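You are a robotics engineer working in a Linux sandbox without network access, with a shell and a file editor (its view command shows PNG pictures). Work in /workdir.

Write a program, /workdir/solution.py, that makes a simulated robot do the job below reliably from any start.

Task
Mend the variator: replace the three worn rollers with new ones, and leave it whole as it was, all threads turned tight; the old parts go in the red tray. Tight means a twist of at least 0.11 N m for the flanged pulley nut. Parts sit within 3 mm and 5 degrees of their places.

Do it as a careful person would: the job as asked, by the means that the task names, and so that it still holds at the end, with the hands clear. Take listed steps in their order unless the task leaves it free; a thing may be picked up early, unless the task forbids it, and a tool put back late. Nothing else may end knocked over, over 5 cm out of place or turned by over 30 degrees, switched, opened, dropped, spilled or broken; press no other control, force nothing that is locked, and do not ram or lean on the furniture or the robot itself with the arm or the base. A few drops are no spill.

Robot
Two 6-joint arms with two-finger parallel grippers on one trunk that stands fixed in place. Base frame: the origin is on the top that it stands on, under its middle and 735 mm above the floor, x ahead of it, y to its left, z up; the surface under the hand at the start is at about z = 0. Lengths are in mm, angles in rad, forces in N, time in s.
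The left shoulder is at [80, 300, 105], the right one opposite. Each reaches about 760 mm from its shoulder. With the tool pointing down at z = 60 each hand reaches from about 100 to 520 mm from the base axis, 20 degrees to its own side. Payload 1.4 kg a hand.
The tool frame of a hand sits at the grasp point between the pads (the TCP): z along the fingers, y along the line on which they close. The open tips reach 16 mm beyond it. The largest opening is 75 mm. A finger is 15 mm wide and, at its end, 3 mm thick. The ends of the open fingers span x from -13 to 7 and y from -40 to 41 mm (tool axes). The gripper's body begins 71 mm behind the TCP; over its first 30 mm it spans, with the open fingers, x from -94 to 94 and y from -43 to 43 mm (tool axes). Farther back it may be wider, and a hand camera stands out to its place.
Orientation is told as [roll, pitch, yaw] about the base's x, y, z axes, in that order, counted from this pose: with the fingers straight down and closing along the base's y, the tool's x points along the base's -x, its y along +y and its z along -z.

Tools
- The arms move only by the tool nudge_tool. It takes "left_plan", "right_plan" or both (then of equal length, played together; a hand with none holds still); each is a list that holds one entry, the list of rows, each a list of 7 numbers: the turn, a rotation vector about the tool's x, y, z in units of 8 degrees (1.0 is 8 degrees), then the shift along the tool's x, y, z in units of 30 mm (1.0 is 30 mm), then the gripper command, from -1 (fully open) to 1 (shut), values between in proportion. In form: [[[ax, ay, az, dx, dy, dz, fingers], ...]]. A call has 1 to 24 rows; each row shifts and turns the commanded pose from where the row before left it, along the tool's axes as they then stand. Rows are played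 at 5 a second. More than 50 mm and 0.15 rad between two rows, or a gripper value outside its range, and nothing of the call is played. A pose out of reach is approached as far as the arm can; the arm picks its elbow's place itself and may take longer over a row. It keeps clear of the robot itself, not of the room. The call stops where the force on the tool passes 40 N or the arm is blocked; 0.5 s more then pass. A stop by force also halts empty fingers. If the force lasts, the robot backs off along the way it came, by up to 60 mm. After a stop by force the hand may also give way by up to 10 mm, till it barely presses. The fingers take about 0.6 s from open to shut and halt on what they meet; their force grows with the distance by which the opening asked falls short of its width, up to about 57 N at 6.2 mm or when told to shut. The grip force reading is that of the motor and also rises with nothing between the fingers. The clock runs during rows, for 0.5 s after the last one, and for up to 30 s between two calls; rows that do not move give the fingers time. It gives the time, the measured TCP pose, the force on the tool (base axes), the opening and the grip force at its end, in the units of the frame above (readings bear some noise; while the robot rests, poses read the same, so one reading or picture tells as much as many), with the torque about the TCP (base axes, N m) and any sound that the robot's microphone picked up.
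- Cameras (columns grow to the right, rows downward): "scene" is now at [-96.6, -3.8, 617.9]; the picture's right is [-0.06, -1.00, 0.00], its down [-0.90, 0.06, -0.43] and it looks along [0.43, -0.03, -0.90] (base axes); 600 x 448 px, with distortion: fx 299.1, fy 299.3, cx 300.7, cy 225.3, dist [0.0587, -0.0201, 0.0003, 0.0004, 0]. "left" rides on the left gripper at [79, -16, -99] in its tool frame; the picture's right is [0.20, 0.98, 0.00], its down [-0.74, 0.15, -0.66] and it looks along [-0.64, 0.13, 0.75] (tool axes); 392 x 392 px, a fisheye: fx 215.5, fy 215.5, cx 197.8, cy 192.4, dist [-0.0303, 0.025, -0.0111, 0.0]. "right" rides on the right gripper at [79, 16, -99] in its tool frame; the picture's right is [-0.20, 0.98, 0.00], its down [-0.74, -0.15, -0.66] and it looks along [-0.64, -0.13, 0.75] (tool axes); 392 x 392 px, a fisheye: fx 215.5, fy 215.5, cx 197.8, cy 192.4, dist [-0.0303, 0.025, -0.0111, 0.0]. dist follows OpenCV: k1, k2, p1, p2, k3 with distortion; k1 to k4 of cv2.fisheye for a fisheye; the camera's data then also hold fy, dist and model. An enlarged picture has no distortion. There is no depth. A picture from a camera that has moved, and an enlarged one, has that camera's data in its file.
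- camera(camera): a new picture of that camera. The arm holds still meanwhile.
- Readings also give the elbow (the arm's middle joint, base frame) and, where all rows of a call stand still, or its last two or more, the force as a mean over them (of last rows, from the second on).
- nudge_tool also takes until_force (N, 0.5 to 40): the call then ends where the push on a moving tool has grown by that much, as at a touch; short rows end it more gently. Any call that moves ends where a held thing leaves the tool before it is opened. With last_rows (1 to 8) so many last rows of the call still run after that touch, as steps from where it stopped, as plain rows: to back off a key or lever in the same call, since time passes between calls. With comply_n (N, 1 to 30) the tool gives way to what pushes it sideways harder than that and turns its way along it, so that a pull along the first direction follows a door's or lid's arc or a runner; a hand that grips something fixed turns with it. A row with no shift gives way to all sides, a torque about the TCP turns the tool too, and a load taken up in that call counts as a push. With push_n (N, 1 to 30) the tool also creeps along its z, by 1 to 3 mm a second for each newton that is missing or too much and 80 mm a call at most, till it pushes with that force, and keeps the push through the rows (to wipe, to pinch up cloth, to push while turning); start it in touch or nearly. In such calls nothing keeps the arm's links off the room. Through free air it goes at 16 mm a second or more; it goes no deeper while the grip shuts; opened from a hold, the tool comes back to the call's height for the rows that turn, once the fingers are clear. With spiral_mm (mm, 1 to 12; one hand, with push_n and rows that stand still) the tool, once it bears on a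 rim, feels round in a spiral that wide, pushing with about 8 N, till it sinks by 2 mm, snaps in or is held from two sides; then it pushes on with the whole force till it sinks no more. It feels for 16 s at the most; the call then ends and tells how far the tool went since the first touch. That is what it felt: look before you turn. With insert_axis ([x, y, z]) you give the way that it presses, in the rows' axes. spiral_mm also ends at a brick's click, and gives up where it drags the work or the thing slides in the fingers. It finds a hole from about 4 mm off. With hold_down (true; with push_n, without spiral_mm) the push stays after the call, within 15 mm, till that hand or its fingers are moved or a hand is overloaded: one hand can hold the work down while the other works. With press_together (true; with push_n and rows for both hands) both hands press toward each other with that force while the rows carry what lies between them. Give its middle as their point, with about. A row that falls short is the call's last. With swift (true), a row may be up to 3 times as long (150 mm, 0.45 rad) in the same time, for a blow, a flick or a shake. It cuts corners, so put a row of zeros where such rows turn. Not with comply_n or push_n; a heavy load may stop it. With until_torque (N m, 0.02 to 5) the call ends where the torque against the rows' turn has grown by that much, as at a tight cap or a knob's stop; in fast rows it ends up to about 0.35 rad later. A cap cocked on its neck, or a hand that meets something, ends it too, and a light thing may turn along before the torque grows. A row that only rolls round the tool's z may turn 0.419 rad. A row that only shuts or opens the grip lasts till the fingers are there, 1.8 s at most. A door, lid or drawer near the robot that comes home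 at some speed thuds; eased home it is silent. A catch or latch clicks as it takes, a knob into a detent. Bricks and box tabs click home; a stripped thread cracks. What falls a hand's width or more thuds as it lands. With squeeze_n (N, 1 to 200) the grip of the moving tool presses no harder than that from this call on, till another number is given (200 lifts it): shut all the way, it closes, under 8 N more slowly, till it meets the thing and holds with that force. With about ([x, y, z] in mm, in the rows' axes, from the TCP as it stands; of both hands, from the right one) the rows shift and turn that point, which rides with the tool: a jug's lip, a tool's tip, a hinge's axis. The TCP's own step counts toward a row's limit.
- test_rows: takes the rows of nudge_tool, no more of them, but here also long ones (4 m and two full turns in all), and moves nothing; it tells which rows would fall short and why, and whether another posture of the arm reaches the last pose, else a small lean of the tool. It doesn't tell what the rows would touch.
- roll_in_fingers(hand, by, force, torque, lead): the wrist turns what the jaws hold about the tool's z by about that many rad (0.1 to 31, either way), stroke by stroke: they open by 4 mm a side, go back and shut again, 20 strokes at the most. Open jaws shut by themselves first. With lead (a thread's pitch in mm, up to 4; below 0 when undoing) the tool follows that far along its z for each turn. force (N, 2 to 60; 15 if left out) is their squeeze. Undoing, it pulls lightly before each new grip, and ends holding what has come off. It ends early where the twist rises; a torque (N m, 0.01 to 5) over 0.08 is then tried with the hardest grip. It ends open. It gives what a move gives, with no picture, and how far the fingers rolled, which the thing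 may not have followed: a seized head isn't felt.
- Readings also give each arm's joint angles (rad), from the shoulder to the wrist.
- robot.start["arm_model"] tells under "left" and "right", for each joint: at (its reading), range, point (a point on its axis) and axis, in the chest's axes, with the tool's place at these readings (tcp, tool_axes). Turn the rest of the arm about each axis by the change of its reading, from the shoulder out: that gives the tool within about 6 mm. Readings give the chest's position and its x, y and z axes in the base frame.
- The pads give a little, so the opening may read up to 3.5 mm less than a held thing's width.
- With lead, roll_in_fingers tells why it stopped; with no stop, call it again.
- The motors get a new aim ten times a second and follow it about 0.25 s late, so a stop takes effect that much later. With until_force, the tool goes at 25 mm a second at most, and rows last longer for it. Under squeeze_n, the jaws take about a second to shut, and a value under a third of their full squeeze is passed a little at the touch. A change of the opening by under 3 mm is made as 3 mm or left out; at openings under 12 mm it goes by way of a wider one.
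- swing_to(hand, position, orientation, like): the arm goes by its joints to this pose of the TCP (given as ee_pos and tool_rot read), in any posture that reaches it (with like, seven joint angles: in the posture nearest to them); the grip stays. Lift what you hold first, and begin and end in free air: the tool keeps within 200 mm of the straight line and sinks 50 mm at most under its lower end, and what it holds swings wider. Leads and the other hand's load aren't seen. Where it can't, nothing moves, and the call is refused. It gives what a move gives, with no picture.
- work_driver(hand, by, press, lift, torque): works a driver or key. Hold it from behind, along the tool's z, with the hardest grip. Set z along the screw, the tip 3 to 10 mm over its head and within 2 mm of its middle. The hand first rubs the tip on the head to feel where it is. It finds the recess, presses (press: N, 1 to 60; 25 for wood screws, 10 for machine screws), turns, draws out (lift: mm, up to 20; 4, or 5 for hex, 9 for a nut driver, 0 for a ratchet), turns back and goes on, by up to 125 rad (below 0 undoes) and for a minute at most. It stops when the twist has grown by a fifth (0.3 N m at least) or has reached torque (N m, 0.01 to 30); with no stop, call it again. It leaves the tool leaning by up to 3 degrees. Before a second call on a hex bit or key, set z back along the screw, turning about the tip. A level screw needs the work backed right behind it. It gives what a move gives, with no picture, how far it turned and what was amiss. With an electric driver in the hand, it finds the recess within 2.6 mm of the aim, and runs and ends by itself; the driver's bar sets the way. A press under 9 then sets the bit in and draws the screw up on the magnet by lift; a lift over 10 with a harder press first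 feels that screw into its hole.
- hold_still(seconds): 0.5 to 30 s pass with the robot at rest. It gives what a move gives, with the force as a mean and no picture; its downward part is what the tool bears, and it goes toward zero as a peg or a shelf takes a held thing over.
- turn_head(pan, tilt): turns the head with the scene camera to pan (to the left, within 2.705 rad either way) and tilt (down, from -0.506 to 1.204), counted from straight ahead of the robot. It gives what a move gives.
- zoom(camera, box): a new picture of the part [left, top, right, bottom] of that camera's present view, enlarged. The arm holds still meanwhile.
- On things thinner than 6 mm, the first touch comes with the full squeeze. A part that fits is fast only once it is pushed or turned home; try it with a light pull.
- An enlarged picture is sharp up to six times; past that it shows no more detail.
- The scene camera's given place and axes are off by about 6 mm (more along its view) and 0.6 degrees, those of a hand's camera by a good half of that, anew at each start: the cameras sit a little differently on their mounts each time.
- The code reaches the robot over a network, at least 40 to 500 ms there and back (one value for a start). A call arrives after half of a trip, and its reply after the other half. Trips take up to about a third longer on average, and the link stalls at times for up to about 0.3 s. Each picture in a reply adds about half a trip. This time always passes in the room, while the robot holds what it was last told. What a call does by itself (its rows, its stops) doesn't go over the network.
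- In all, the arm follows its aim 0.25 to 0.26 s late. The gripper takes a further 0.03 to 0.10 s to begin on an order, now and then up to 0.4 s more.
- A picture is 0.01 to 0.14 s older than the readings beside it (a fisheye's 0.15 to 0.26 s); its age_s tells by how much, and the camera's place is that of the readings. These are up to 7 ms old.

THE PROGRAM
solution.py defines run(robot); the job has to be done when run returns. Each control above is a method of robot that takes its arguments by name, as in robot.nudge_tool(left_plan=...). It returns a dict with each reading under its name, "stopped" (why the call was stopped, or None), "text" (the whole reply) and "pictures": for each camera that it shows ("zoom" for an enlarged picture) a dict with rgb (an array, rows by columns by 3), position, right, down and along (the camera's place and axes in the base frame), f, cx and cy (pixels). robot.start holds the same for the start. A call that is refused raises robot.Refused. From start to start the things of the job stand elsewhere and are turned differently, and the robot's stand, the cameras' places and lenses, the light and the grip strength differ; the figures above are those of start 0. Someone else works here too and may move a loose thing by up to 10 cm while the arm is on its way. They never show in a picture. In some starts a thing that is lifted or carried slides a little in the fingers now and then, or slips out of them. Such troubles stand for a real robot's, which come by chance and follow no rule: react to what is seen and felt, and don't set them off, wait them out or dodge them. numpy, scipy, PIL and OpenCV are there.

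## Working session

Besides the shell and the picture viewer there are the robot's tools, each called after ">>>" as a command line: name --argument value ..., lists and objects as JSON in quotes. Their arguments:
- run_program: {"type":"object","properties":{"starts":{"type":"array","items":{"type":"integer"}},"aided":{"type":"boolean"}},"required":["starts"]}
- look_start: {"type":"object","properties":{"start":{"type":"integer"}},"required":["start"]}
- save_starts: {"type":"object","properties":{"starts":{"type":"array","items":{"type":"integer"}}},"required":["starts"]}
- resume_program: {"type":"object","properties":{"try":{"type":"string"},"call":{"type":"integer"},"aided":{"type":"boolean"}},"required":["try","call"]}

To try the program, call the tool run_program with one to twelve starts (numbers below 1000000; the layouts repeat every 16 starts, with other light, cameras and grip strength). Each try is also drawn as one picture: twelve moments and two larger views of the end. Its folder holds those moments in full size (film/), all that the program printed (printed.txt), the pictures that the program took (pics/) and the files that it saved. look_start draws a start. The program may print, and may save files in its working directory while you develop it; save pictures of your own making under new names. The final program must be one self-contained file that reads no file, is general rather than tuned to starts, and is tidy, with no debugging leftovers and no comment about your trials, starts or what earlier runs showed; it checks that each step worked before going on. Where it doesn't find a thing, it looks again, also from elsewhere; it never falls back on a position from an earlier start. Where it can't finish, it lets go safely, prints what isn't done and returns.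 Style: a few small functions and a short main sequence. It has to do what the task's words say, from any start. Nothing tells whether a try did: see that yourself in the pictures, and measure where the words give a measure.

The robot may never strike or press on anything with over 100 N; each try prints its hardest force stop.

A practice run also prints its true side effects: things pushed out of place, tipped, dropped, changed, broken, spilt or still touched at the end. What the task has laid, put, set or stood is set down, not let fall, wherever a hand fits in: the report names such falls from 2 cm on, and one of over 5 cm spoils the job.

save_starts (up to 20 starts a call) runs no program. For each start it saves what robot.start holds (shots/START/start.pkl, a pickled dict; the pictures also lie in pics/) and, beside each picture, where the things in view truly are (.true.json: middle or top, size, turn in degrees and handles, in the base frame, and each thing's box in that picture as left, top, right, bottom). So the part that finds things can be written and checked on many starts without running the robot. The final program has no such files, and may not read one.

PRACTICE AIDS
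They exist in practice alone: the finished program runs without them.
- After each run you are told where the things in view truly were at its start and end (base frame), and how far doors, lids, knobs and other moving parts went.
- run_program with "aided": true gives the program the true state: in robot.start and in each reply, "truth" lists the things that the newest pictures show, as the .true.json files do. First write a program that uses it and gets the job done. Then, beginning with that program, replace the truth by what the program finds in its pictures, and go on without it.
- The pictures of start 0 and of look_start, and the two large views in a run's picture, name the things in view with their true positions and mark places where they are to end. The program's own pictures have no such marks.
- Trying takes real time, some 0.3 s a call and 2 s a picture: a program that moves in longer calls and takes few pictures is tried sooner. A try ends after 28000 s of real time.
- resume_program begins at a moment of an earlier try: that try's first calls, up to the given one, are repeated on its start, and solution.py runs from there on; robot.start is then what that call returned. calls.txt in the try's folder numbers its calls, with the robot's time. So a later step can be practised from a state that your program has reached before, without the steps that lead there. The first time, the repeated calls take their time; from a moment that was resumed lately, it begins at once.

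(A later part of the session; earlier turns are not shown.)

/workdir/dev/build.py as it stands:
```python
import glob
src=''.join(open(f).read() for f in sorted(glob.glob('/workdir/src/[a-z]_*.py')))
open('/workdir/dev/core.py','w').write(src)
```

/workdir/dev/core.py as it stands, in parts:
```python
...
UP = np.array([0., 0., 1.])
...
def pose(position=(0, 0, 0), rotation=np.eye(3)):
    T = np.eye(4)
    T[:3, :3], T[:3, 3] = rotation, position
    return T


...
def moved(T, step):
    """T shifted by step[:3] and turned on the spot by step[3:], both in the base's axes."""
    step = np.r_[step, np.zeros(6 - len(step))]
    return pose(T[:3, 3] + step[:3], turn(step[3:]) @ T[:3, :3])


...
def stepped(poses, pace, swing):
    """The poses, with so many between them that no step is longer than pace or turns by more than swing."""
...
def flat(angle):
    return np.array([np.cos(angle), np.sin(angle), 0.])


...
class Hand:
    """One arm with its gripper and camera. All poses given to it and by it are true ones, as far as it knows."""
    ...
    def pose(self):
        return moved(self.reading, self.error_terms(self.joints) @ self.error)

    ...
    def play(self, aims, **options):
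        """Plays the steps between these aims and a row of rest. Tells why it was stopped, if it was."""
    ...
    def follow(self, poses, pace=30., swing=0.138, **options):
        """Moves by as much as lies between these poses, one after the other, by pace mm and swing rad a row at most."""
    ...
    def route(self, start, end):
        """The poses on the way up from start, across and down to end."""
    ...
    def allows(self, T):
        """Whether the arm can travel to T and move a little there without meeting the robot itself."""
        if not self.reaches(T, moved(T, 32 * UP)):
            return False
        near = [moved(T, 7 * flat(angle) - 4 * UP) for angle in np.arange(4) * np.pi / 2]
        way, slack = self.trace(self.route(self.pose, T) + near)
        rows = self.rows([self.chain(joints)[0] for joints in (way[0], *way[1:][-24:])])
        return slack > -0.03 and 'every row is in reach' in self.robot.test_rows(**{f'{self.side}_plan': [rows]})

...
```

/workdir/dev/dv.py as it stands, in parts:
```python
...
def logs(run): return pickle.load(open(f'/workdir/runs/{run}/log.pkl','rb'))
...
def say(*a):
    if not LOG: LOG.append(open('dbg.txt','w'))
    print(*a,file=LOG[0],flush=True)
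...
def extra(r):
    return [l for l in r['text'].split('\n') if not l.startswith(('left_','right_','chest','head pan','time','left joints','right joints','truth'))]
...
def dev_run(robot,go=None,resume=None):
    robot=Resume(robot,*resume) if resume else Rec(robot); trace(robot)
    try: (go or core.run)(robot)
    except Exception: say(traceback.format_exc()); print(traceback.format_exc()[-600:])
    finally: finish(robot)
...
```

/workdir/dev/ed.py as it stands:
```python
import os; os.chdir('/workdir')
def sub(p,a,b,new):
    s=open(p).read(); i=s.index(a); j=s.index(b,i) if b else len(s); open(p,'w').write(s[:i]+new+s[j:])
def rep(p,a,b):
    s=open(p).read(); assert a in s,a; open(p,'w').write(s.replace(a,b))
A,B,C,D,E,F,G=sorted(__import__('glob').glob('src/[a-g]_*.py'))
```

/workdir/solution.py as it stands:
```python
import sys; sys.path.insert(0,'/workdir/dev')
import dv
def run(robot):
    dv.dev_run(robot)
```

>>> run_program --starts '[11,1,2,3,5,7]' --aided true

```text
start 11: the program ran to its end; ended at 1032 s after 518 calls; force stops 0; side effects: none; picture: runs/022_start11/film.png
truly, at the start (base frame, mm): finned sheave middle [275.0, -20.0, 33.0], turned -90.0 degrees; sliding sheave middle [275.0, -20.0, 67.0], turned -90.0 degrees; green roller middle [146.0, -40.0, 10.0], turned 50.0 degrees; green roller middle [368.0, 55.0, 10.0], turned -156.0 degrees; green roller middle [93.0, 138.0, 10.0], turned -99.0 degrees; dark ramp plate middle [274.0, -20.0, 89.0], turned -90.0 degrees; flanged pulley nut middle [275.0, -20.0, 108.0], turned -90.0 degrees; red tray top [210.0, -217.0, 4.0], turned -108.0 degrees; red plug boot middle [362.0, 310.0, 40.0], turned 0.0 degrees; new spark plug middle [360.0, 260.0,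 39.0], turned -90.0 degrees; tall head nut middle [370.0, 360.0, 32.0], turned -90.0 degrees; tall head nut middle [325.0, 360.0, 32.0], turned -90.0 degrees; thick head washer middle [285.0, 310.0, 27.0], turned -90.0 degrees; tall head nut middle [370.0, 410.0, 32.0], turned -90.0 degrees; thick head washer middle [285.0, 260.0, 27.0], turned -90.0 degrees; wooden peg board middle [300.0, 335.0, 15.0], turned -90.0 degrees
truly, at the end (base frame, mm): finned sheave middle [275.0, -20.0, 33.0], turned -90.0 degrees; sliding sheave middle [275.0, -20.0, 67.0], turned -89.0 degrees; green roller middle [248.0, -6.0, 70.0], turned 151.0 degrees; dark ramp plate middle [275.0, -21.0, 89.0], turned 31.0 degrees; flanged pulley nut middle [275.0, -20.0, 108.0], turned 52.0 degrees; worn roller middle [240.0, -258.0, 14.0], turned -168.0 degrees; worn roller middle [234.0, -218.0, 14.0], turned 25.0 degrees; worn roller middle [192.0, -184.0, 14.0], turned 41.0 degrees; red tray top [210.0, -217.0, 4.0], turned -108.0 degrees; red plug boot middle [362.0, 310.0, 40.0], turned 0.0 degrees; new spark plug middle [360.0, 260.0, 39.0], turned -90.0 degrees; tall head nut middle [370.0, 360.0, 32.0], turned -90.0 degrees; tall head nut middle [325.0, 360.0, 32.0], turned -90.0 degrees; tall head nut middle [370.0, 410.0, 32.0], turned -90.0 degrees; thick head washer middle [285.0, 310.0, 27.0], turned -90.0 degrees; thick head washer middle [285.0, 260.0, 27.0], turned -90.0 degrees
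A try failed: the ramp plate slipped out of the right hand.
The variator is mended.

start 1: the program ran to its end; ended at 956 s after 480 calls; force stops 0; side effects: none; picture: runs/022_start1/film.png
truly, at the start (base frame, mm): finned sheave middle [225.0, 30.0, 33.0], turned -90.0 degrees; sliding sheave middle [225.0, 30.0, 67.0], turned -90.0 degrees; green roller middle [152.0, 169.0, 20.0], turned 26.0 degrees; green roller middle [325.0, 66.0, 10.0], turned -89.0 degrees; green roller middle [107.0, 93.0, 10.0], turned 4.0 degrees; dark ramp plate middle [224.0, 30.0, 89.0], turned -90.0 degrees; flanged pulley nut middle [225.0, 30.0, 108.0], turned -90.0 degrees; red tray top [260.0, -143.0, 4.0], turned -87.0 degrees; new spark plug middle [310.0, 310.0, 39.0], turned -90.0 degrees; red plug boot middle [312.0, 360.0, 40.0], turned 0.0 degrees; tall head nut middle [320.0, 410.0, 32.0], turned -90.0 degrees; thick head washer middle [235.0, 310.0, 27.0], turned -90.0 degrees; tall head nut middle [275.0, 410.0, 32.0], turned -90.0 degrees; thick head washer middle [235.0, 360.0, 27.0], turned -90.0 degrees; tall head nut middle [320.0, 460.0, 32.0], turned -90.0 degrees; wooden peg board middle [250.0, 385.0, 15.0], turned -90.0 degrees
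truly, at the end (base frame, mm): finned sheave middle [225.0, 30.0, 33.0], turned -90.0 degrees; sliding sheave middle [225.0, 30.0, 67.0], turned -90.0 degrees; green roller middle [199.0, 45.0, 70.0], turned -30.0 degrees; dark ramp plate middle [225.0, 30.0, 89.0], turned -90.0 degrees; flanged pulley nut middle [225.0, 30.0, 108.0], turned 61.0 degrees; worn roller middle [295.0, -162.0, 14.0], turned -148.0 degrees; worn roller middle [223.0, -119.0, 14.0], turned 48.0 degrees; worn roller middle [248.0, -146.0, 14.0], turned 42.0 degrees; red tray top [260.0, -143.0, 4.0], turned -87.0 degrees; new spark plug middle [310.0, 310.0, 39.0], turned -90.0 degrees; red plug boot middle [312.0, 360.0, 40.0], turned 0.0 degrees; tall head nut middle [320.0, 410.0, 32.0], turned -90.0 degrees; thick head washer middle [235.0, 310.0, 27.0], turned -90.0 degrees; tall head nut middle [275.0, 410.0, 32.0], turned -90.0 degrees; thick head washer middle [235.0, 360.0, 27.0], turned -90.0 degrees; tall head nut middle [320.0, 460.0, 32.0], turned -90.0 degrees
The variator is mended.

start 2: the program ran to its end; ended at 1132 s after 492 calls; force stops 0; side effects: none; picture: runs/022_start2/film.png
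truly, at the start (base frame, mm): finned sheave middle [275.0, -20.0, 33.0], turned -90.0 degrees; sliding sheave middle [275.0, -20.0, 67.0], turned -90.0 degrees; green roller middle [358.0, 122.0, 20.0], turned -140.0 degrees; green roller middle [121.0, 27.0, 10.0], turned -85.0 degrees; green roller middle [422.0, 55.0, 10.0], turned -131.0 degrees; dark ramp plate middle [274.0, -20.0, 89.0], turned -90.0 degrees; flanged pulley nut middle [275.0, -20.0, 108.0], turned -90.0 degrees; red tray top [245.0, -203.0, 4.0], turned -118.0 degrees; red plug boot middle [362.0, 310.0, 40.0], turned 0.0 degrees; new spark plug middle [360.0, 260.0, 39.0], turned -90.0 degrees; tall head nut middle [370.0, 360.0, 32.0], turned -90.0 degrees; tall head nut middle [325.0, 360.0, 32.0], turned -90.0 degrees; thick head washer middle [285.0, 310.0, 27.0], turned -90.0 degrees; tall head nut middle [370.0, 410.0, 32.0], turned -90.0 degrees; thick head washer middle [285.0, 260.0, 27.0], turned -90.0 degrees; wooden peg board middle [300.0, 335.0, 15.0], turned -90.0 degrees
truly, at the end (base frame, mm): finned sheave middle [275.0, -20.0, 33.0], turned -90.0 degrees; sliding sheave middle [275.0, -20.0, 67.0], turned -90.0 degrees; green roller middle [249.0, -5.0, 70.0], turned 150.0 degrees; green roller middle [301.0, -5.0, 70.0], turned -150.0 degrees; dark ramp plate middle [274.0, -20.0, 89.0], turned -91.0 degrees; flanged pulley nut middle [275.0, -20.0, 108.0], turned 52.0 degrees; worn roller middle [246.0, -174.0, 14.0], turned -145.0 degrees; worn roller middle [269.0, -207.0, 14.0], turned 25.0 degrees; worn roller middle [216.0, -207.0, 14.0], turned 32.0 degrees; red tray top [245.0, -203.0, 4.0], turned -118.0 degrees; red plug boot middle [362.0, 310.0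, 40.0], turned 0.0 degrees; new spark plug middle [360.0, 260.0, 39.0], turned -90.0 degrees; tall head nut middle [370.0, 360.0, 32.0], turned -90.0 degrees; tall head nut middle [325.0, 360.0, 32.0], turned -90.0 degrees; tall head nut middle [370.0, 410.0, 32.0], turned -90.0 degrees; thick head washer middle [285.0, 310.0, 27.0], turned -90.0 degrees
The variator is mended.

start 3: the program ran to its end; ended at 1272 s after 703 calls; force stops 0; side effects: none; picture: runs/022_start3/film.png
truly, at the start (base frame, mm): finned sheave middle [275.0, 30.0, 33.0], turned -90.0 degrees; sliding sheave middle [275.0, 30.0, 67.0], turned -90.0 degrees; green roller middle [151.0, 35.0, 10.0], turned -35.0 degrees; green roller middle [123.0, 227.0, 20.0], turned 109.0 degrees; green roller middle [387.0, 203.0, 10.0], turned 163.0 degrees; dark ramp plate middle [274.0, 30.0, 89.0], turned -90.0 degrees; flanged pulley nut middle [275.0, 30.0, 108.0], turned -90.0 degrees; red tray top [267.0, -160.0, 4.0], turned -121.0 degrees; new spark plug middle [360.0, 310.0, 39.0], turned -90.0 degrees; red plug boot middle [362.0, 360.0, 40.0], turned 0.0 degrees; thick head washer middle [285.0, 310.0, 27.0], turned -90.0 degrees; tall head nut middle [370.0, 410.0, 32.0], turned -90.0 degrees; thick head washer middle [285.0, 360.0, 27.0], turned -90.0 degrees; tall head nut middle [325.0, 410.0, 32.0], turned -90.0 degrees; wooden peg board middle [300.0, 385.0, 15.0], turned -90.0 degrees; thick head washer middle [285.0, 410.0, 27.0], turned -90.0 degrees
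truly, at the end (base frame, mm): finned sheave middle [275.0, 30.0, 33.0], turned -90.0 degrees; sliding sheave middle [275.0, 30.0, 67.0], turned -91.0 degrees; green roller middle [250.0, 45.0, 70.0], turned 149.0 degrees; dark ramp plate middle [275.0, 30.0, 89.0], turned -91.0 degrees; flanged pulley nut middle [275.0, 30.0, 108.0], turned 67.0 degrees; worn roller middle [290.0, -195.0, 14.0], turned -155.0 degrees; worn roller middle [312.0, -155.0, 14.0], turned 33.0 degrees; worn roller middle [267.0, -159.0, 14.0], turned 35.0 degrees; red tray top [267.0, -160.0, 4.0], turned -121.0 degrees; new spark plug middle [360.0, 310.0, 39.0], turned -90.0 degrees; red plug boot middle [362.0, 360.0, 40.0], turned 0.0 degrees; thick head washer middle [285.0, 310.0, 27.0], turned -90.0 degrees; tall head nut middle [370.0, 410.0, 32.0], turned -90.0 degrees; thick head washer middle [285.0, 360.0, 27.0], turned -90.0 degrees; tall head nut middle [325.0, 410.0, 32.0], turned -90.0 degrees; wooden peg board middle [300.0, 385.0, 15.0], turned -90.0 degrees
A try failed: the left arm came too near the robot itself.
The variator is mended.

start 5: the program ran to its end; ended at 1044 s after 518 calls; force stops 0; side effects: none; picture: runs/022_start5/film.png
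truly, at the start (base frame, mm): finned sheave middle [275.0, -20.0, 33.0], turned -90.0 degrees; sliding sheave middle [275.0, -20.0, 67.0], turned -90.0 degrees; green roller middle [354.0, -117.0, 10.0], turned 31.0 degrees; green roller middle [149.0, 170.0, 20.0], turned -71.0 degrees; green roller middle [318.0, 163.0, 10.0], turned 162.0 degrees; dark ramp plate middle [274.0, -20.0, 89.0], turned -90.0 degrees; flanged pulley nut middle [275.0, -20.0, 108.0], turned -90.0 degrees; red tray top [294.0, -213.0, 4.0], turned -89.0 degrees; red plug boot middle [362.0, 310.0, 40.0], turned 0.0 degrees; new spark plug middle [360.0, 260.0, 39.0], turned -90.0 degrees; tall head nut middle [370.0, 360.0, 32.0], turned -90.0 degrees; tall head nut middle [325.0, 360.0, 32.0], turned -90.0 degrees; tall head nut middle [370.0, 410.0, 32.0], turned -90.0 degrees; thick head washer middle [285.0, 310.0, 27.0], turned -90.0 degrees; thick head washer middle [285.0, 260.0, 27.0], turned -90.0 degrees; wooden peg board middle [300.0, 335.0, 15.0], turned -90.0 degrees
truly, at the end (base frame, mm): finned sheave middle [275.0, -20.0, 33.0], turned -90.0 degrees; sliding sheave middle [275.0, -20.0, 67.0], turned -90.0 degrees; green roller middle [275.0, -49.0, 70.0], turned 90.0 degrees; dark ramp plate middle [274.0, -20.0, 89.0], turned -91.0 degrees; flanged pulley nut middle [275.0, -20.0, 108.0], turned 48.0 degrees; worn roller middle [329.0, -226.0, 14.0], turned -165.0 degrees; worn roller middle [276.0, -187.0, 14.0], turned 28.0 degrees; worn roller middle [278.0, -227.0, 14.0], turned 19.0 degrees; red tray top [294.0, -213.0, 4.0], turned -89.0 degrees; red plug boot middle [362.0, 310.0, 40.0], turned 0.0 degrees; new spark plug middle [360.0, 260.0, 39.0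], turned -90.0 degrees; tall head nut middle [370.0, 360.0, 32.0], turned -90.0 degrees; tall head nut middle [325.0, 360.0, 32.0], turned -90.0 degrees; thick head washer middle [285.0, 310.0, 27.0], turned -90.0 degrees; tall head nut middle [370.0, 410.0, 32.0], turned -90.0 degrees; thick head washer middle [285.0, 260.0, 27.0], turned -90.0 degrees
A try failed: the right camera does not show the ramp plate where it should be.
The variator is mended.

start 7: the program ran to its end; ended at 997 s after 528 calls; force stops 0; side effects: none; picture: runs/022_start7/film.png
truly, at the start (base frame, mm): finned sheave middle [225.0, 30.0, 33.0], turned -90.0 degrees; sliding sheave middle [225.0, 30.0, 67.0], turned -90.0 degrees; green roller middle [79.0, 164.0, 10.0], turned -53.0 degrees; green roller middle [103.0, 27.0, 10.0], turned 88.0 degrees; green roller middle [362.0, 171.0, 10.0], turned -12.0 degrees; dark ramp plate middle [224.0, 30.0, 89.0], turned -90.0 degrees; flanged pulley nut middle [225.0, 30.0, 108.0], turned -90.0 degrees; red tray top [301.0, -142.0, 4.0], turned -107.0 degrees; new spark plug middle [310.0, 310.0, 39.0], turned -90.0 degrees; red plug boot middle [312.0, 360.0, 40.0], turned 0.0 degrees; tall head nut middle [320.0, 410.0, 32.0], turned -90.0 degrees; thick head washer middle [235.0, 310.0, 27.0], turned -90.0 degrees; tall head nut middle [275.0, 410.0, 32.0], turned -90.0 degrees; thick head washer middle [235.0, 360.0, 27.0], turned -90.0 degrees; tall head nut middle [320.0, 460.0, 32.0], turned -90.0 degrees; wooden peg board middle [250.0, 385.0, 15.0], turned -90.0 degrees
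truly, at the end (base frame, mm): finned sheave middle [225.0, 30.0, 33.0], turned -90.0 degrees; sliding sheave middle [225.0, 30.0, 67.0], turned -90.0 degrees; green roller middle [199.0, 45.0, 70.0], turned -30.0 degrees; dark ramp plate middle [225.0, 30.0, 89.0], turned -90.0 degrees; flanged pulley nut middle [225.0, 30.0, 108.0], turned 2.0 degrees; worn roller middle [284.0, -121.0, 14.0], turned -141.0 degrees; worn roller middle [263.0, -158.0, 14.0], turned 36.0 degrees; worn roller middle [320.0, -162.0, 14.0], turned 29.0 degrees; red tray top [301.0, -142.0, 4.0], turned -107.0 degrees; new spark plug middle [310.0, 310.0, 39.0], turned -90.0 degrees; red plug boot middle [312.0, 360.0, 40.0], turned 0.0 degrees; tall head nut middle [320.0, 410.0, 32.0], turned -90.0 degrees; thick head washer middle [235.0, 310.0, 27.0], turned -90.0 degrees; tall head nut middle [275.0, 410.0, 32.0], turned -90.0 degrees; thick head washer middle [235.0, 360.0, 27.0], turned -90.0 degrees; tall head nut middle [320.0, 460.0, 32.0], turned -90.0 degrees
A try failed: the left camera does not show the nut where it should be.
The variator is mended.
```

```bash
cd /workdir; cp dev/core.py dev/v2b.py; for s in 11 3; do echo == $s; grep -v "^      #\|    go \|sight #" runs/022_start$s/dbg.txt | grep -n -B14 -A30 '!!!' | cut -c1-190 | head -70; done
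```

```text
== 11
236-> inspect ramp plate #337
237-> look_down #337
238-    spots ramp plate #340 [[94, -142, 12]]
239-    identify ramp plate #340 at [  94. -142.   12.] -> [ 107.6 -120.6    1.1] z [ 0.02 -0.05  1.  ]
240-  inspect = [ 107.56 -120.56    1.14] z [ 0.02 -0.05  1.  ] yaw 42.7
241-  seek = [ 107.56 -120.56    1.14] z [ 0.02 -0.05  1.  ] yaw 162.8
242-> pick ramp plate #340
243-> grips ramp plate #340
244-  = 486 [('r', 27.6, [0.0, 0.0, 74.0]), ('r', 27.6, [0.0, 0.0, -126.0]), ('r', 27.6, [0.0, -6.0, 74.0])]
245-    spot ramp plate #344 met 0.72 at [ 107.3 -120.6    0.4] z [ 0.01 -0.02  1.  ] yaw 162.8 shift [-0.3 -0.  -0.7 -1.7 -0.8  0.1]
246-    spot ramp plate #346 met 0.70 at [ 106.8 -120.4   -0. ] z [ 0.   -0.01  1.  ] yaw 163.0 shift [-0.5  0.2 -0.4 -0.4 -0.2  0.2]
247-    spot ramp plate #350 met 0.81 at [ 107.7 -121.1   31.3] z [ 0.   -0.01  1.  ] yaw 162.7 shift [ 0.2 -0.  -0.1 -0.5 -0.  -0.3]
248-    held [-0.87 -0.2  30.51] z [ 0.01  0.   -1.  ]
249-> put_over_shaft #350
250:!!! put_on_plate Mishap('the ramp plate slipped out of the right hand') 
251-> free_hands #351
252-> put_on_plate #354
253-> read_channels #354
254-  = {'new': [0, 1, 2, 3, 4, 5], 'worn': [], 'none': []} posts -59.2 wood [-0.46 -0.04  4.43]
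255-> fetch ramp plate #355
256-> seek ramp plate #355
257-    spots ramp plate #356 [[86, -96, 12]]
258-> inspect ramp plate #356
259-> look_down #356
260-    spots ramp plate #359 [[88, -136, 12]]
261-    identify ramp plate #359 at [ 86. -96.  12.] -> [ 102.7 -115.4    0.7] z [ 0.03 -0.05  1.  ]
262-  inspect = [ 102.65 -115.4     0.69] z [ 0.03 -0.05  1.  ] yaw 35.8
263-  seek = [ 102.65 -115.4     0.69] z [ 0.03 -0.05  1.  ] yaw 35.8
264-> pick ramp plate #359
265-> grips ramp plate #359
266-  = 474 [('r', 27.6, [0.0, 0.0, 107.0]), ('r', 27.6, [0.0, 0.0, -53.0]), ('r', 27.6, [0.0, -6.0, 107.0])]
267-    spot ramp plate #363 met 0.76 at [ 101.8 -115.6    0.1] z [-0.01 -0.02  1.  ] yaw 34.6 shift [-0.9 -0.2 -0.6 -2.  -2.1 -1.3]
268-    spot ramp plate #365 met 0.71 at [ 102.4 -116.1    0.3] z [-0.01 -0.01  1.  ] yaw 34.0 shift [ 0.6 -0.5  0.2 -0.2 -0.2 -0.6]
269-    spot ramp plate #369 met 0.73 at [ 102.4 -116.5   31.1] z [ 0. -0.  1.] yaw 34.6 shift [ 0.1  0.4  0.  -0.4 -0.4  0.6]
270-    held [-2.16 -0.16 29.42] z [ 0.  0. -1.]
271-> put_over_shaft #369
272-    spot ramp plate #371 met 0.61 at [269.5 -23.7 123.4] z [-0. -0.  1.] yaw 60.8 shift [-0.   0.   0.  -0.2 -0.2 -0.1]
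273-    held [-2.19 -0.18 29.37] z [-0.  0. -1.]
274-    lower True miss [-0.19  0.09 -0.02  0.07 -0.56  0.04]
275-  put_on_plate = False
276-> free_hands #378
277-> put_on_plate #381
278-> read_channels #381
279-  = None posts -59.2 wood [-0.46 -0.04  4.45]
280-> look_at_shaft ramp plate #382
== 3
197-> fetch new roller #301
198-> seek new roller #301
199-    spots new roller #302 [[126, 240, 12]]
200-> inspect new roller #302
201-> look_down #302
202-    spots new roller #305 [[116, 238, 12]]
203-    identify new roller #305 at [116. 238.  12.] -> [117.4 237.4  18.3] z [-0.95 -0.32 -0.01]
204-  inspect = [117.44 237.37  18.28] z [-0.95 -0.32 -0.01] yaw -71.1
205-  seek = [117.44 237.37  18.28] z [-0.95 -0.32 -0.01] yaw -71.1
206-> pick new roller #305
207-> grips new roller #305
208-  = 400 [('l', 14.4, [0.0, 0.0, -71.0]), ('l', 14.4, [0.0, 6.0, -71.0]), ('l', 14.4, [0.0, -6.0, -71.0])]
209-    spot new roller #369 met 0.87 at [114.5 236.6  19. ] z [-0.95 -0.32  0.01] yaw -71.1 shift [-3.  -0.8  0.7 -0.4  1.1 -0. ]
210-   !! go the left arm came too near the robot itself
211:!!! put_in_new_rollers Mishap('the left arm came too near the robot itself') 
212-> free_hands #370
213-> put_in_new_rollers #372
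214-> read_channels #372
215-  = {'new': [0, 1, 2, 3, 4], 'worn': [], 'none': [5]} posts 58.4 wood [-0.49 -0.03  4.55]
216-> ways_in #373
217-> fetch new roller #373
218-> seek new roller #373
219-    spots new roller #374 [[126, 240, 12]]
220-> inspect new roller #374
221-> look_down #374
222-    spots new roller #377 [[116, 238, 12]]
223-    identify new roller #377 at [116. 238.  12.] -> [117.1 237.3  19. ] z [-0.95 -0.32 -0.01]
224-  inspect = [117.14 237.34  18.96] z [-0.95 -0.32 -0.01] yaw -71.2
225-  seek = [117.14 237.34  18.96] z [-0.95 -0.32 -0.01] yaw -71.2
226-> pick new roller #377
227-> grips new roller #377
228-  = 400 [('l', 14.4, [0.0, 0.0, -71.0]), ('l', 14.4, [0.0, 6.0, -71.0]), ('l', 14.4, [0.0, -6.0, -71.0])]
229-    spot new roller #473 met 0.86 at [115.2 236.6  19.3] z [-0.94 -0.33  0.03] yaw -70.5 shift [-1.9 -0.8  0.3 -0.5  2.7  0.8]
230-    spot new roller #476 met 0.86 at [115.3 236.3  19.3] z [-0.94 -0.33  0.04] yaw -70.4 shift [ 0.1 -0.2 -0.  -0.1  0.1  0. ]
231-    spot new roller #481 met 0.66 at [116.4 235.9  46.3] z [-0.95 -0.32  0.07] yaw -71.4 shift [-1.7  0.7 -2.8 -0.5  2.   1.6]
232-    held [-1.17  0.35 15.82] z [ 0.99 -0.02  0.12]
233-> set_aside #481
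234-    spot new roller #482 met 0.61 at [116.6 236.   45.7] z [-0.95 -0.31  0.08] yaw -71.7 shift [ 0.2  0.1 -0.6 -0.3  0.4 -0.4]
235-    held [-1.52  0.24 16.37] z [ 0.99 -0.01  0.12]
236-> look_down #483
237-    spot new roller #487 met 0.70 at [143.   86.7 138.2] z [ 0.4   0.92 -0.06] yaw 155.5 shift [ 0.5  1.   1.7 -2.6  1.2  0.5]
238-    held [-0.23  0.23 14.77] z [ 0.99 -0.02  0.17]
239-    lower True miss [-0.33  1.63 -0.95  0.24 -0.37  0.03]
240-  put_in_new_rollers = False
241-> free_hands #493
```

```bash
cd /workdir && grep -n "#34[6-9] \|#35[0-4] " runs/022_start11/dbg.txt | cut -c1-200 | head -20; echo; grep "#36[6-9] \|#37[0-2] \|#47[0-9] \|#48[01] " runs/022_start3/dbg.txt | cut -c1-200 | head -30; cd dev; python3 - <<'EOF'
from dv import *
L=logs('022_start11'); print(extra(L[351][2])[:3] and [l[:400] for l in extra(L[351][2])][:4])
L=logs('022_start3'); print([l[:500] for l in extra(L[370][2])][:4])
import collections
c=collections.Counter([l[2]['text'][:0]+' '.join(extra(l[2]))[:230] for l in L[305:369] if l[0]=='test_rows'])
for k,v in list(c.items())[:8]: print(v,k)
EOF
```

```text
546:    spot ramp plate #346 met 0.70 at [ 106.8 -120.4   -0. ] z [ 0.   -0.01  1.  ] yaw 163.0 shift [-0.5  0.2 -0.4 -0.4 -0.2  0.2]
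547:      #347 t654 r tip[ 107.4 -120.9   15.4] rpy[ 0.3  0.2 74.1] F[-0.  0.  1.] Tz0.0 w42.0  8  
549:      #348 t655 r tip[ 107.5 -121.4   14.4] rpy[ 0.4  0.3 74.4] F[-1. -0.  2.] Tz-0.03 w28.2  1 {'squeeze_n': 40} 
550:      #349 t657 r tip[ 107.4 -121.9   45.8] rpy[ 0.3 -0.1 74.4] F[ 1. -0. -2.] Tz-0.02 w28.2  6  
551:    spot ramp plate #350 met 0.81 at [ 107.7 -121.1   31.3] z [ 0.   -0.01  1.  ] yaw 162.7 shift [ 0.2 -0.  -0.1 -0.5 -0.  -0.3]
554:      #351 t660 r tip[ 112.  -108.9  137.3] rpy[ 0.4  0.1 72.5] F[ 0. -0. -1.] Tz0.01 w0.6 stopped in row 5 (right hand): the held thing left the tool; the commanded pose is now the measured one 2
557:      #352 t661 r tip[ 112.2 -109.   137.3] rpy[ 0.5  0.1 72.5] F[-0. -0. -0.] Tz-0.03 w41.7  1  
558:      #353 t665 r tip[ 396.9 -295.8  105.2] rpy[ 0.2  1.3 -0.2] F[-0. -0.  0.] Tz0.04 w41.7  18  

      #367 t675 l tip[395.7 295.4 101.6] rpy[-0.4  0.7  0.2] F[-1. -0. -0.] Tz0.01 w33.0  1  
      #368 t679 l tip[117.9 238.   54.5] rpy[-0.1 20.2 18.9] F[1. 1. 1.] Tz0.04 w33.0  17  
    spot new roller #369 met 0.87 at [114.5 236.6  19. ] z [-0.95 -0.32  0.01] yaw -71.1 shift [-3.  -0.8  0.7 -0.4  1.1 -0. ]
      #370 t681 l tip[114.4 236.8  43.1] rpy[ 0.  19.9 18.9] F[ 0.  0. -1.] Tz-0.05 w33.0  9  
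      #371 t686 l tip[398.1 294.4 104.9] rpy[-0.4  0.1 -0. ] F[-0.  0.  0.] Tz-0.01 w33.0  18  
      #471 t734 l tip[397.6 295.2 101.5] rpy[-0.3  1.  -0. ] F[-0.  1. -0.] Tz-0.01 w33.0  1  
      #472 t738 l tip[114.1 234.2  57.7] rpy[15.6 11.9 18.8] F[-1. -1.  1.] Tz0.07 w33.0  17  
    spot new roller #473 met 0.86 at [115.2 236.6  19.3] z [-0.94 -0.33  0.03] yaw -70.5 shift [-1.9 -0.8  0.3 -0.5  2.7  0.8]
      #474 t742 l tip[116.4 239.5  33.1] rpy[16.2 12.2 19.9] F[-1.  0.  1.] Tz0.04 w33.0  9  
      #475 t744 l tip[115.8 237.6  34.1] rpy[16.1 12.  19.3] F[ 0. -1.  1.] Tz0.0 w33.0  10  
    spot new roller #476 met 0.86 at [115.3 236.3  19.3] z [-0.94 -0.33  0.04] yaw -70.4 shift [ 0.1 -0.2 -0.  -0.1  0.1  0. ]
      #477 t747 l tip[114.7 237.7  19.2] rpy[16.3 11.9 19.8] F[ 0. -0.  3.] Tz0.0 w33.0  8  
      #478 t750 l tip[114.4 236.   18.9] rpy[16.2 11.5 19.7] F[ 2. -0.  6.] Tz0.05 w32.8  9  
      #479 t752 l tip[112.4 236.6  16.6] rpy[16.5 11.7 19.9] F[0. 1. 5.] Tz-0.03 w18.9  1 {'squeeze_n': 40} 
      #480 t754 l tip[115.4 235.2  46.3] rpy[15.7 11.1 19.5] F[-0.  1. -1.] Tz-0.02 w18.9  6  
    spot new roller #481 met 0.66 at [116.4 235.9  46.3] z [-0.95 -0.32  0.07] yaw -71.4 shift [-1.7  0.7 -2.8 -0.5  2.   1.6]
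['stopped in row 5 (right hand): the held thing left the tool; the commanded pose is now the measured one']
["left hand out of reach, approached as far as the arm can: row 3 (row 3: the arm would meet the robot's body; short by 4.0 mm and 0.0 rad)"]
1 left hand would fall short: row 5, 6, 7, 8, 9, 10 (row 5: the arm would meet the robot's body; short by 13.0 mm and 0.0 rad; no clear posture reaches the last pose from here)
1 left hand would fall short: row 5, 6, 7, 8, 9, 10 (row 5: the arm would meet the robot's body; short by 8.0 mm and 0.0 rad; no clear posture reaches the last pose from here)
1 left hand would fall short: row 5, 6, 7, 8, 9, 10 (row 5: the arm would meet the robot's body; short by 19.0 mm and 0.0 rad; no clear posture reaches the last pose from here)
1 left hand would fall short: row 6, 7, 8, 9, 10 (row 6: the arm would meet the robot's body; short by 60.0 mm and 0.0 rad; no clear posture reaches the last pose from here)
1 left hand would fall short: row 5, 6, 7, 8, 9, 10 (row 5: the arm would meet the robot's body; short by 26.0 mm and 0.0 rad; no clear posture reaches the last pose from here)
1 left hand would fall short: row 6, 7, 8, 9, 10 (row 6: the arm would meet the robot's body; short by 54.0 mm and 0.0 rad; no clear posture reaches the last pose from here)
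1 left hand would fall short: row 6, 7, 8, 9, 10 (row 6: the arm would meet the robot's body; short by 50.0 mm and 0.0 rad; no clear posture reaches the last pose from here)
1 left hand would fall short: row 6, 7, 8, 9, 10 (row 6: the arm would meet the robot's body; short by 59.0 mm and 0.0 rad; no clear posture reaches the last pose from here)
```

View /workdir/runs/022_start3/film.png

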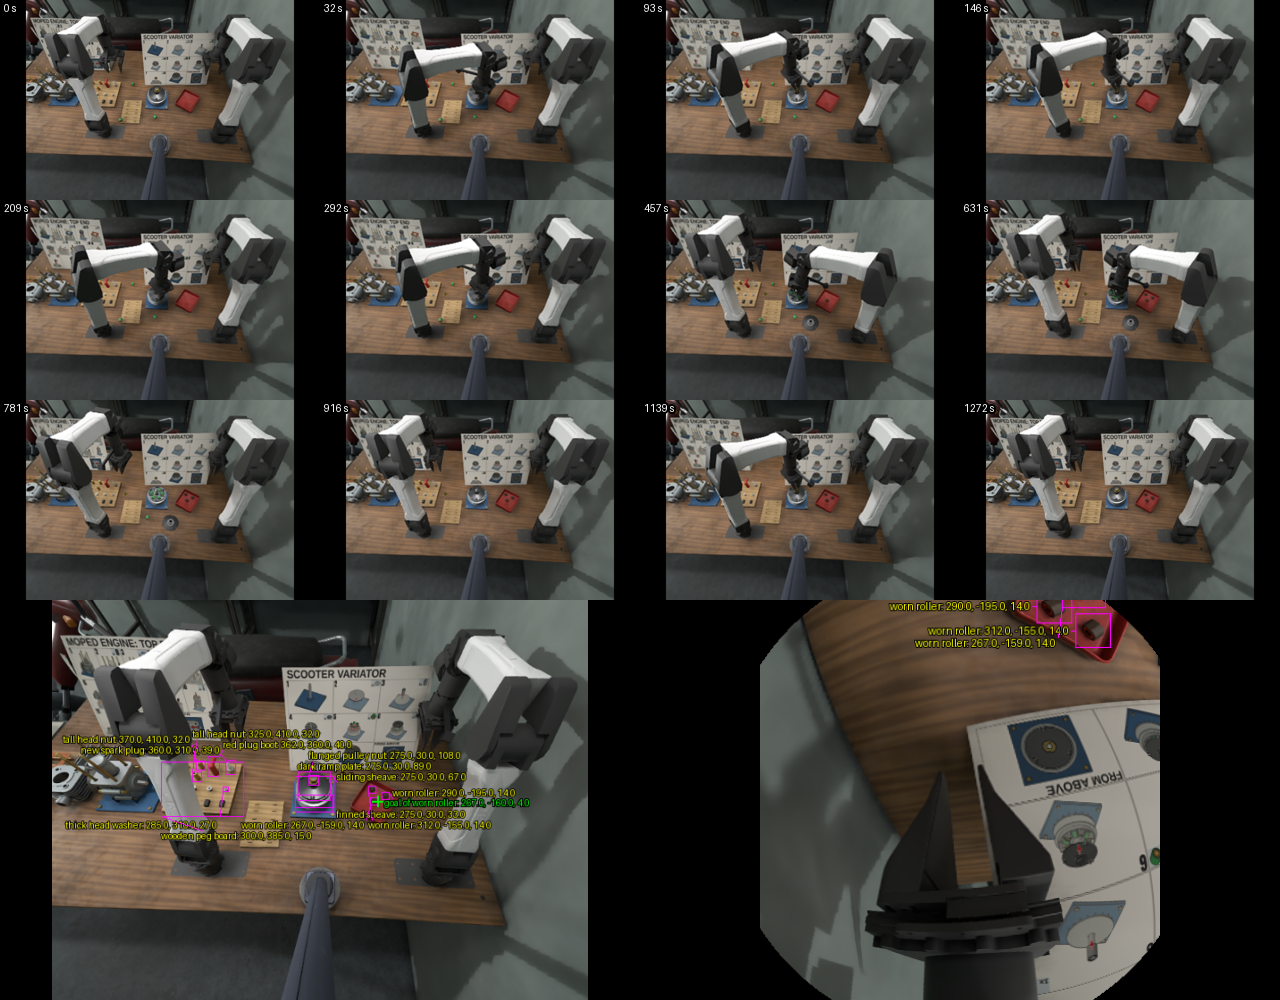

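```bash
cd /workdir && python3 - <<'EOF'
import sys; sys.path.insert(0,'dev')
from ed import *
rep(C,"""        near = [moved(T, 7 * flat(angle) - 4 * UP) for angle in np.arange(4) * np.pi / 2]
""","""        near = [moved(T, 7 * flat(angle) + up * UP) for up in (36, 16, -4) for angle in np.arange(4) * np.pi / 2]
""")
EOF
python3 dev/build.py
cat > dev/dropsol.py <<'EOF'
import sys; sys.path.insert(0,'/workdir/dev')
import dv, core, numpy as np
def run(robot):
    rng=np.random.default_rng(int(abs(robot.start['left_ee_pos'][0]*1000+robot.start['right_ee_pos'][1]*37+robot.start['left_ee_pos'][2]*771))+SEED)
    # which carrying travel of each part drops it
    when={'nut':rng.choice([0,2]),'ramp plate':rng.choice([0,2]),'worn roller':rng.choice([0,2,4]),'new roller':rng.choice([0,1,2])}
    when={k:v for k,v in when.items() if k in PARTS}
    count={}
    t0=core.Hand.travel
    def travel(s,T):
        if s.part:
            n=count[s.part.name]=count.get(s.part.name,-1)+1
            if n==when.get(s.part.name):
                way=core.stepped(s.route(s.pose,T),10,0.05); k=max(1,int(rng.uniform(0.02,0.98)*len(way)))
                s.follow(way[:k+1][::3]+[way[k]],33)
                dv.say('DROP',s.part.name,(s.pose@s.held)[:3,3].round())
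                load=s.load; s.load=0; s.grip=1-2*(load+8)/75; s.play([core.pose()]); s.load=load; s.grip=1.; s.play([core.pose()]); s.play([core.pose()])
        return t0(s,T)
    core.Hand.travel=travel
    dv.dev_run(robot)
SEED=0
PARTS=('nut','ramp plate','worn roller','new roller')
EOF
cp dev/dropsol.py solution.py; free -m | head -2; du -sh runs | cut -c1-20; df -h /workdir | tail -1
```

```text
               total        used        free      shared  buff/cache   available
Mem:            3984         357        3383          13         476        3627
4.6G	runs
/dev/vda        252G  6.1G   76G   8% /
```

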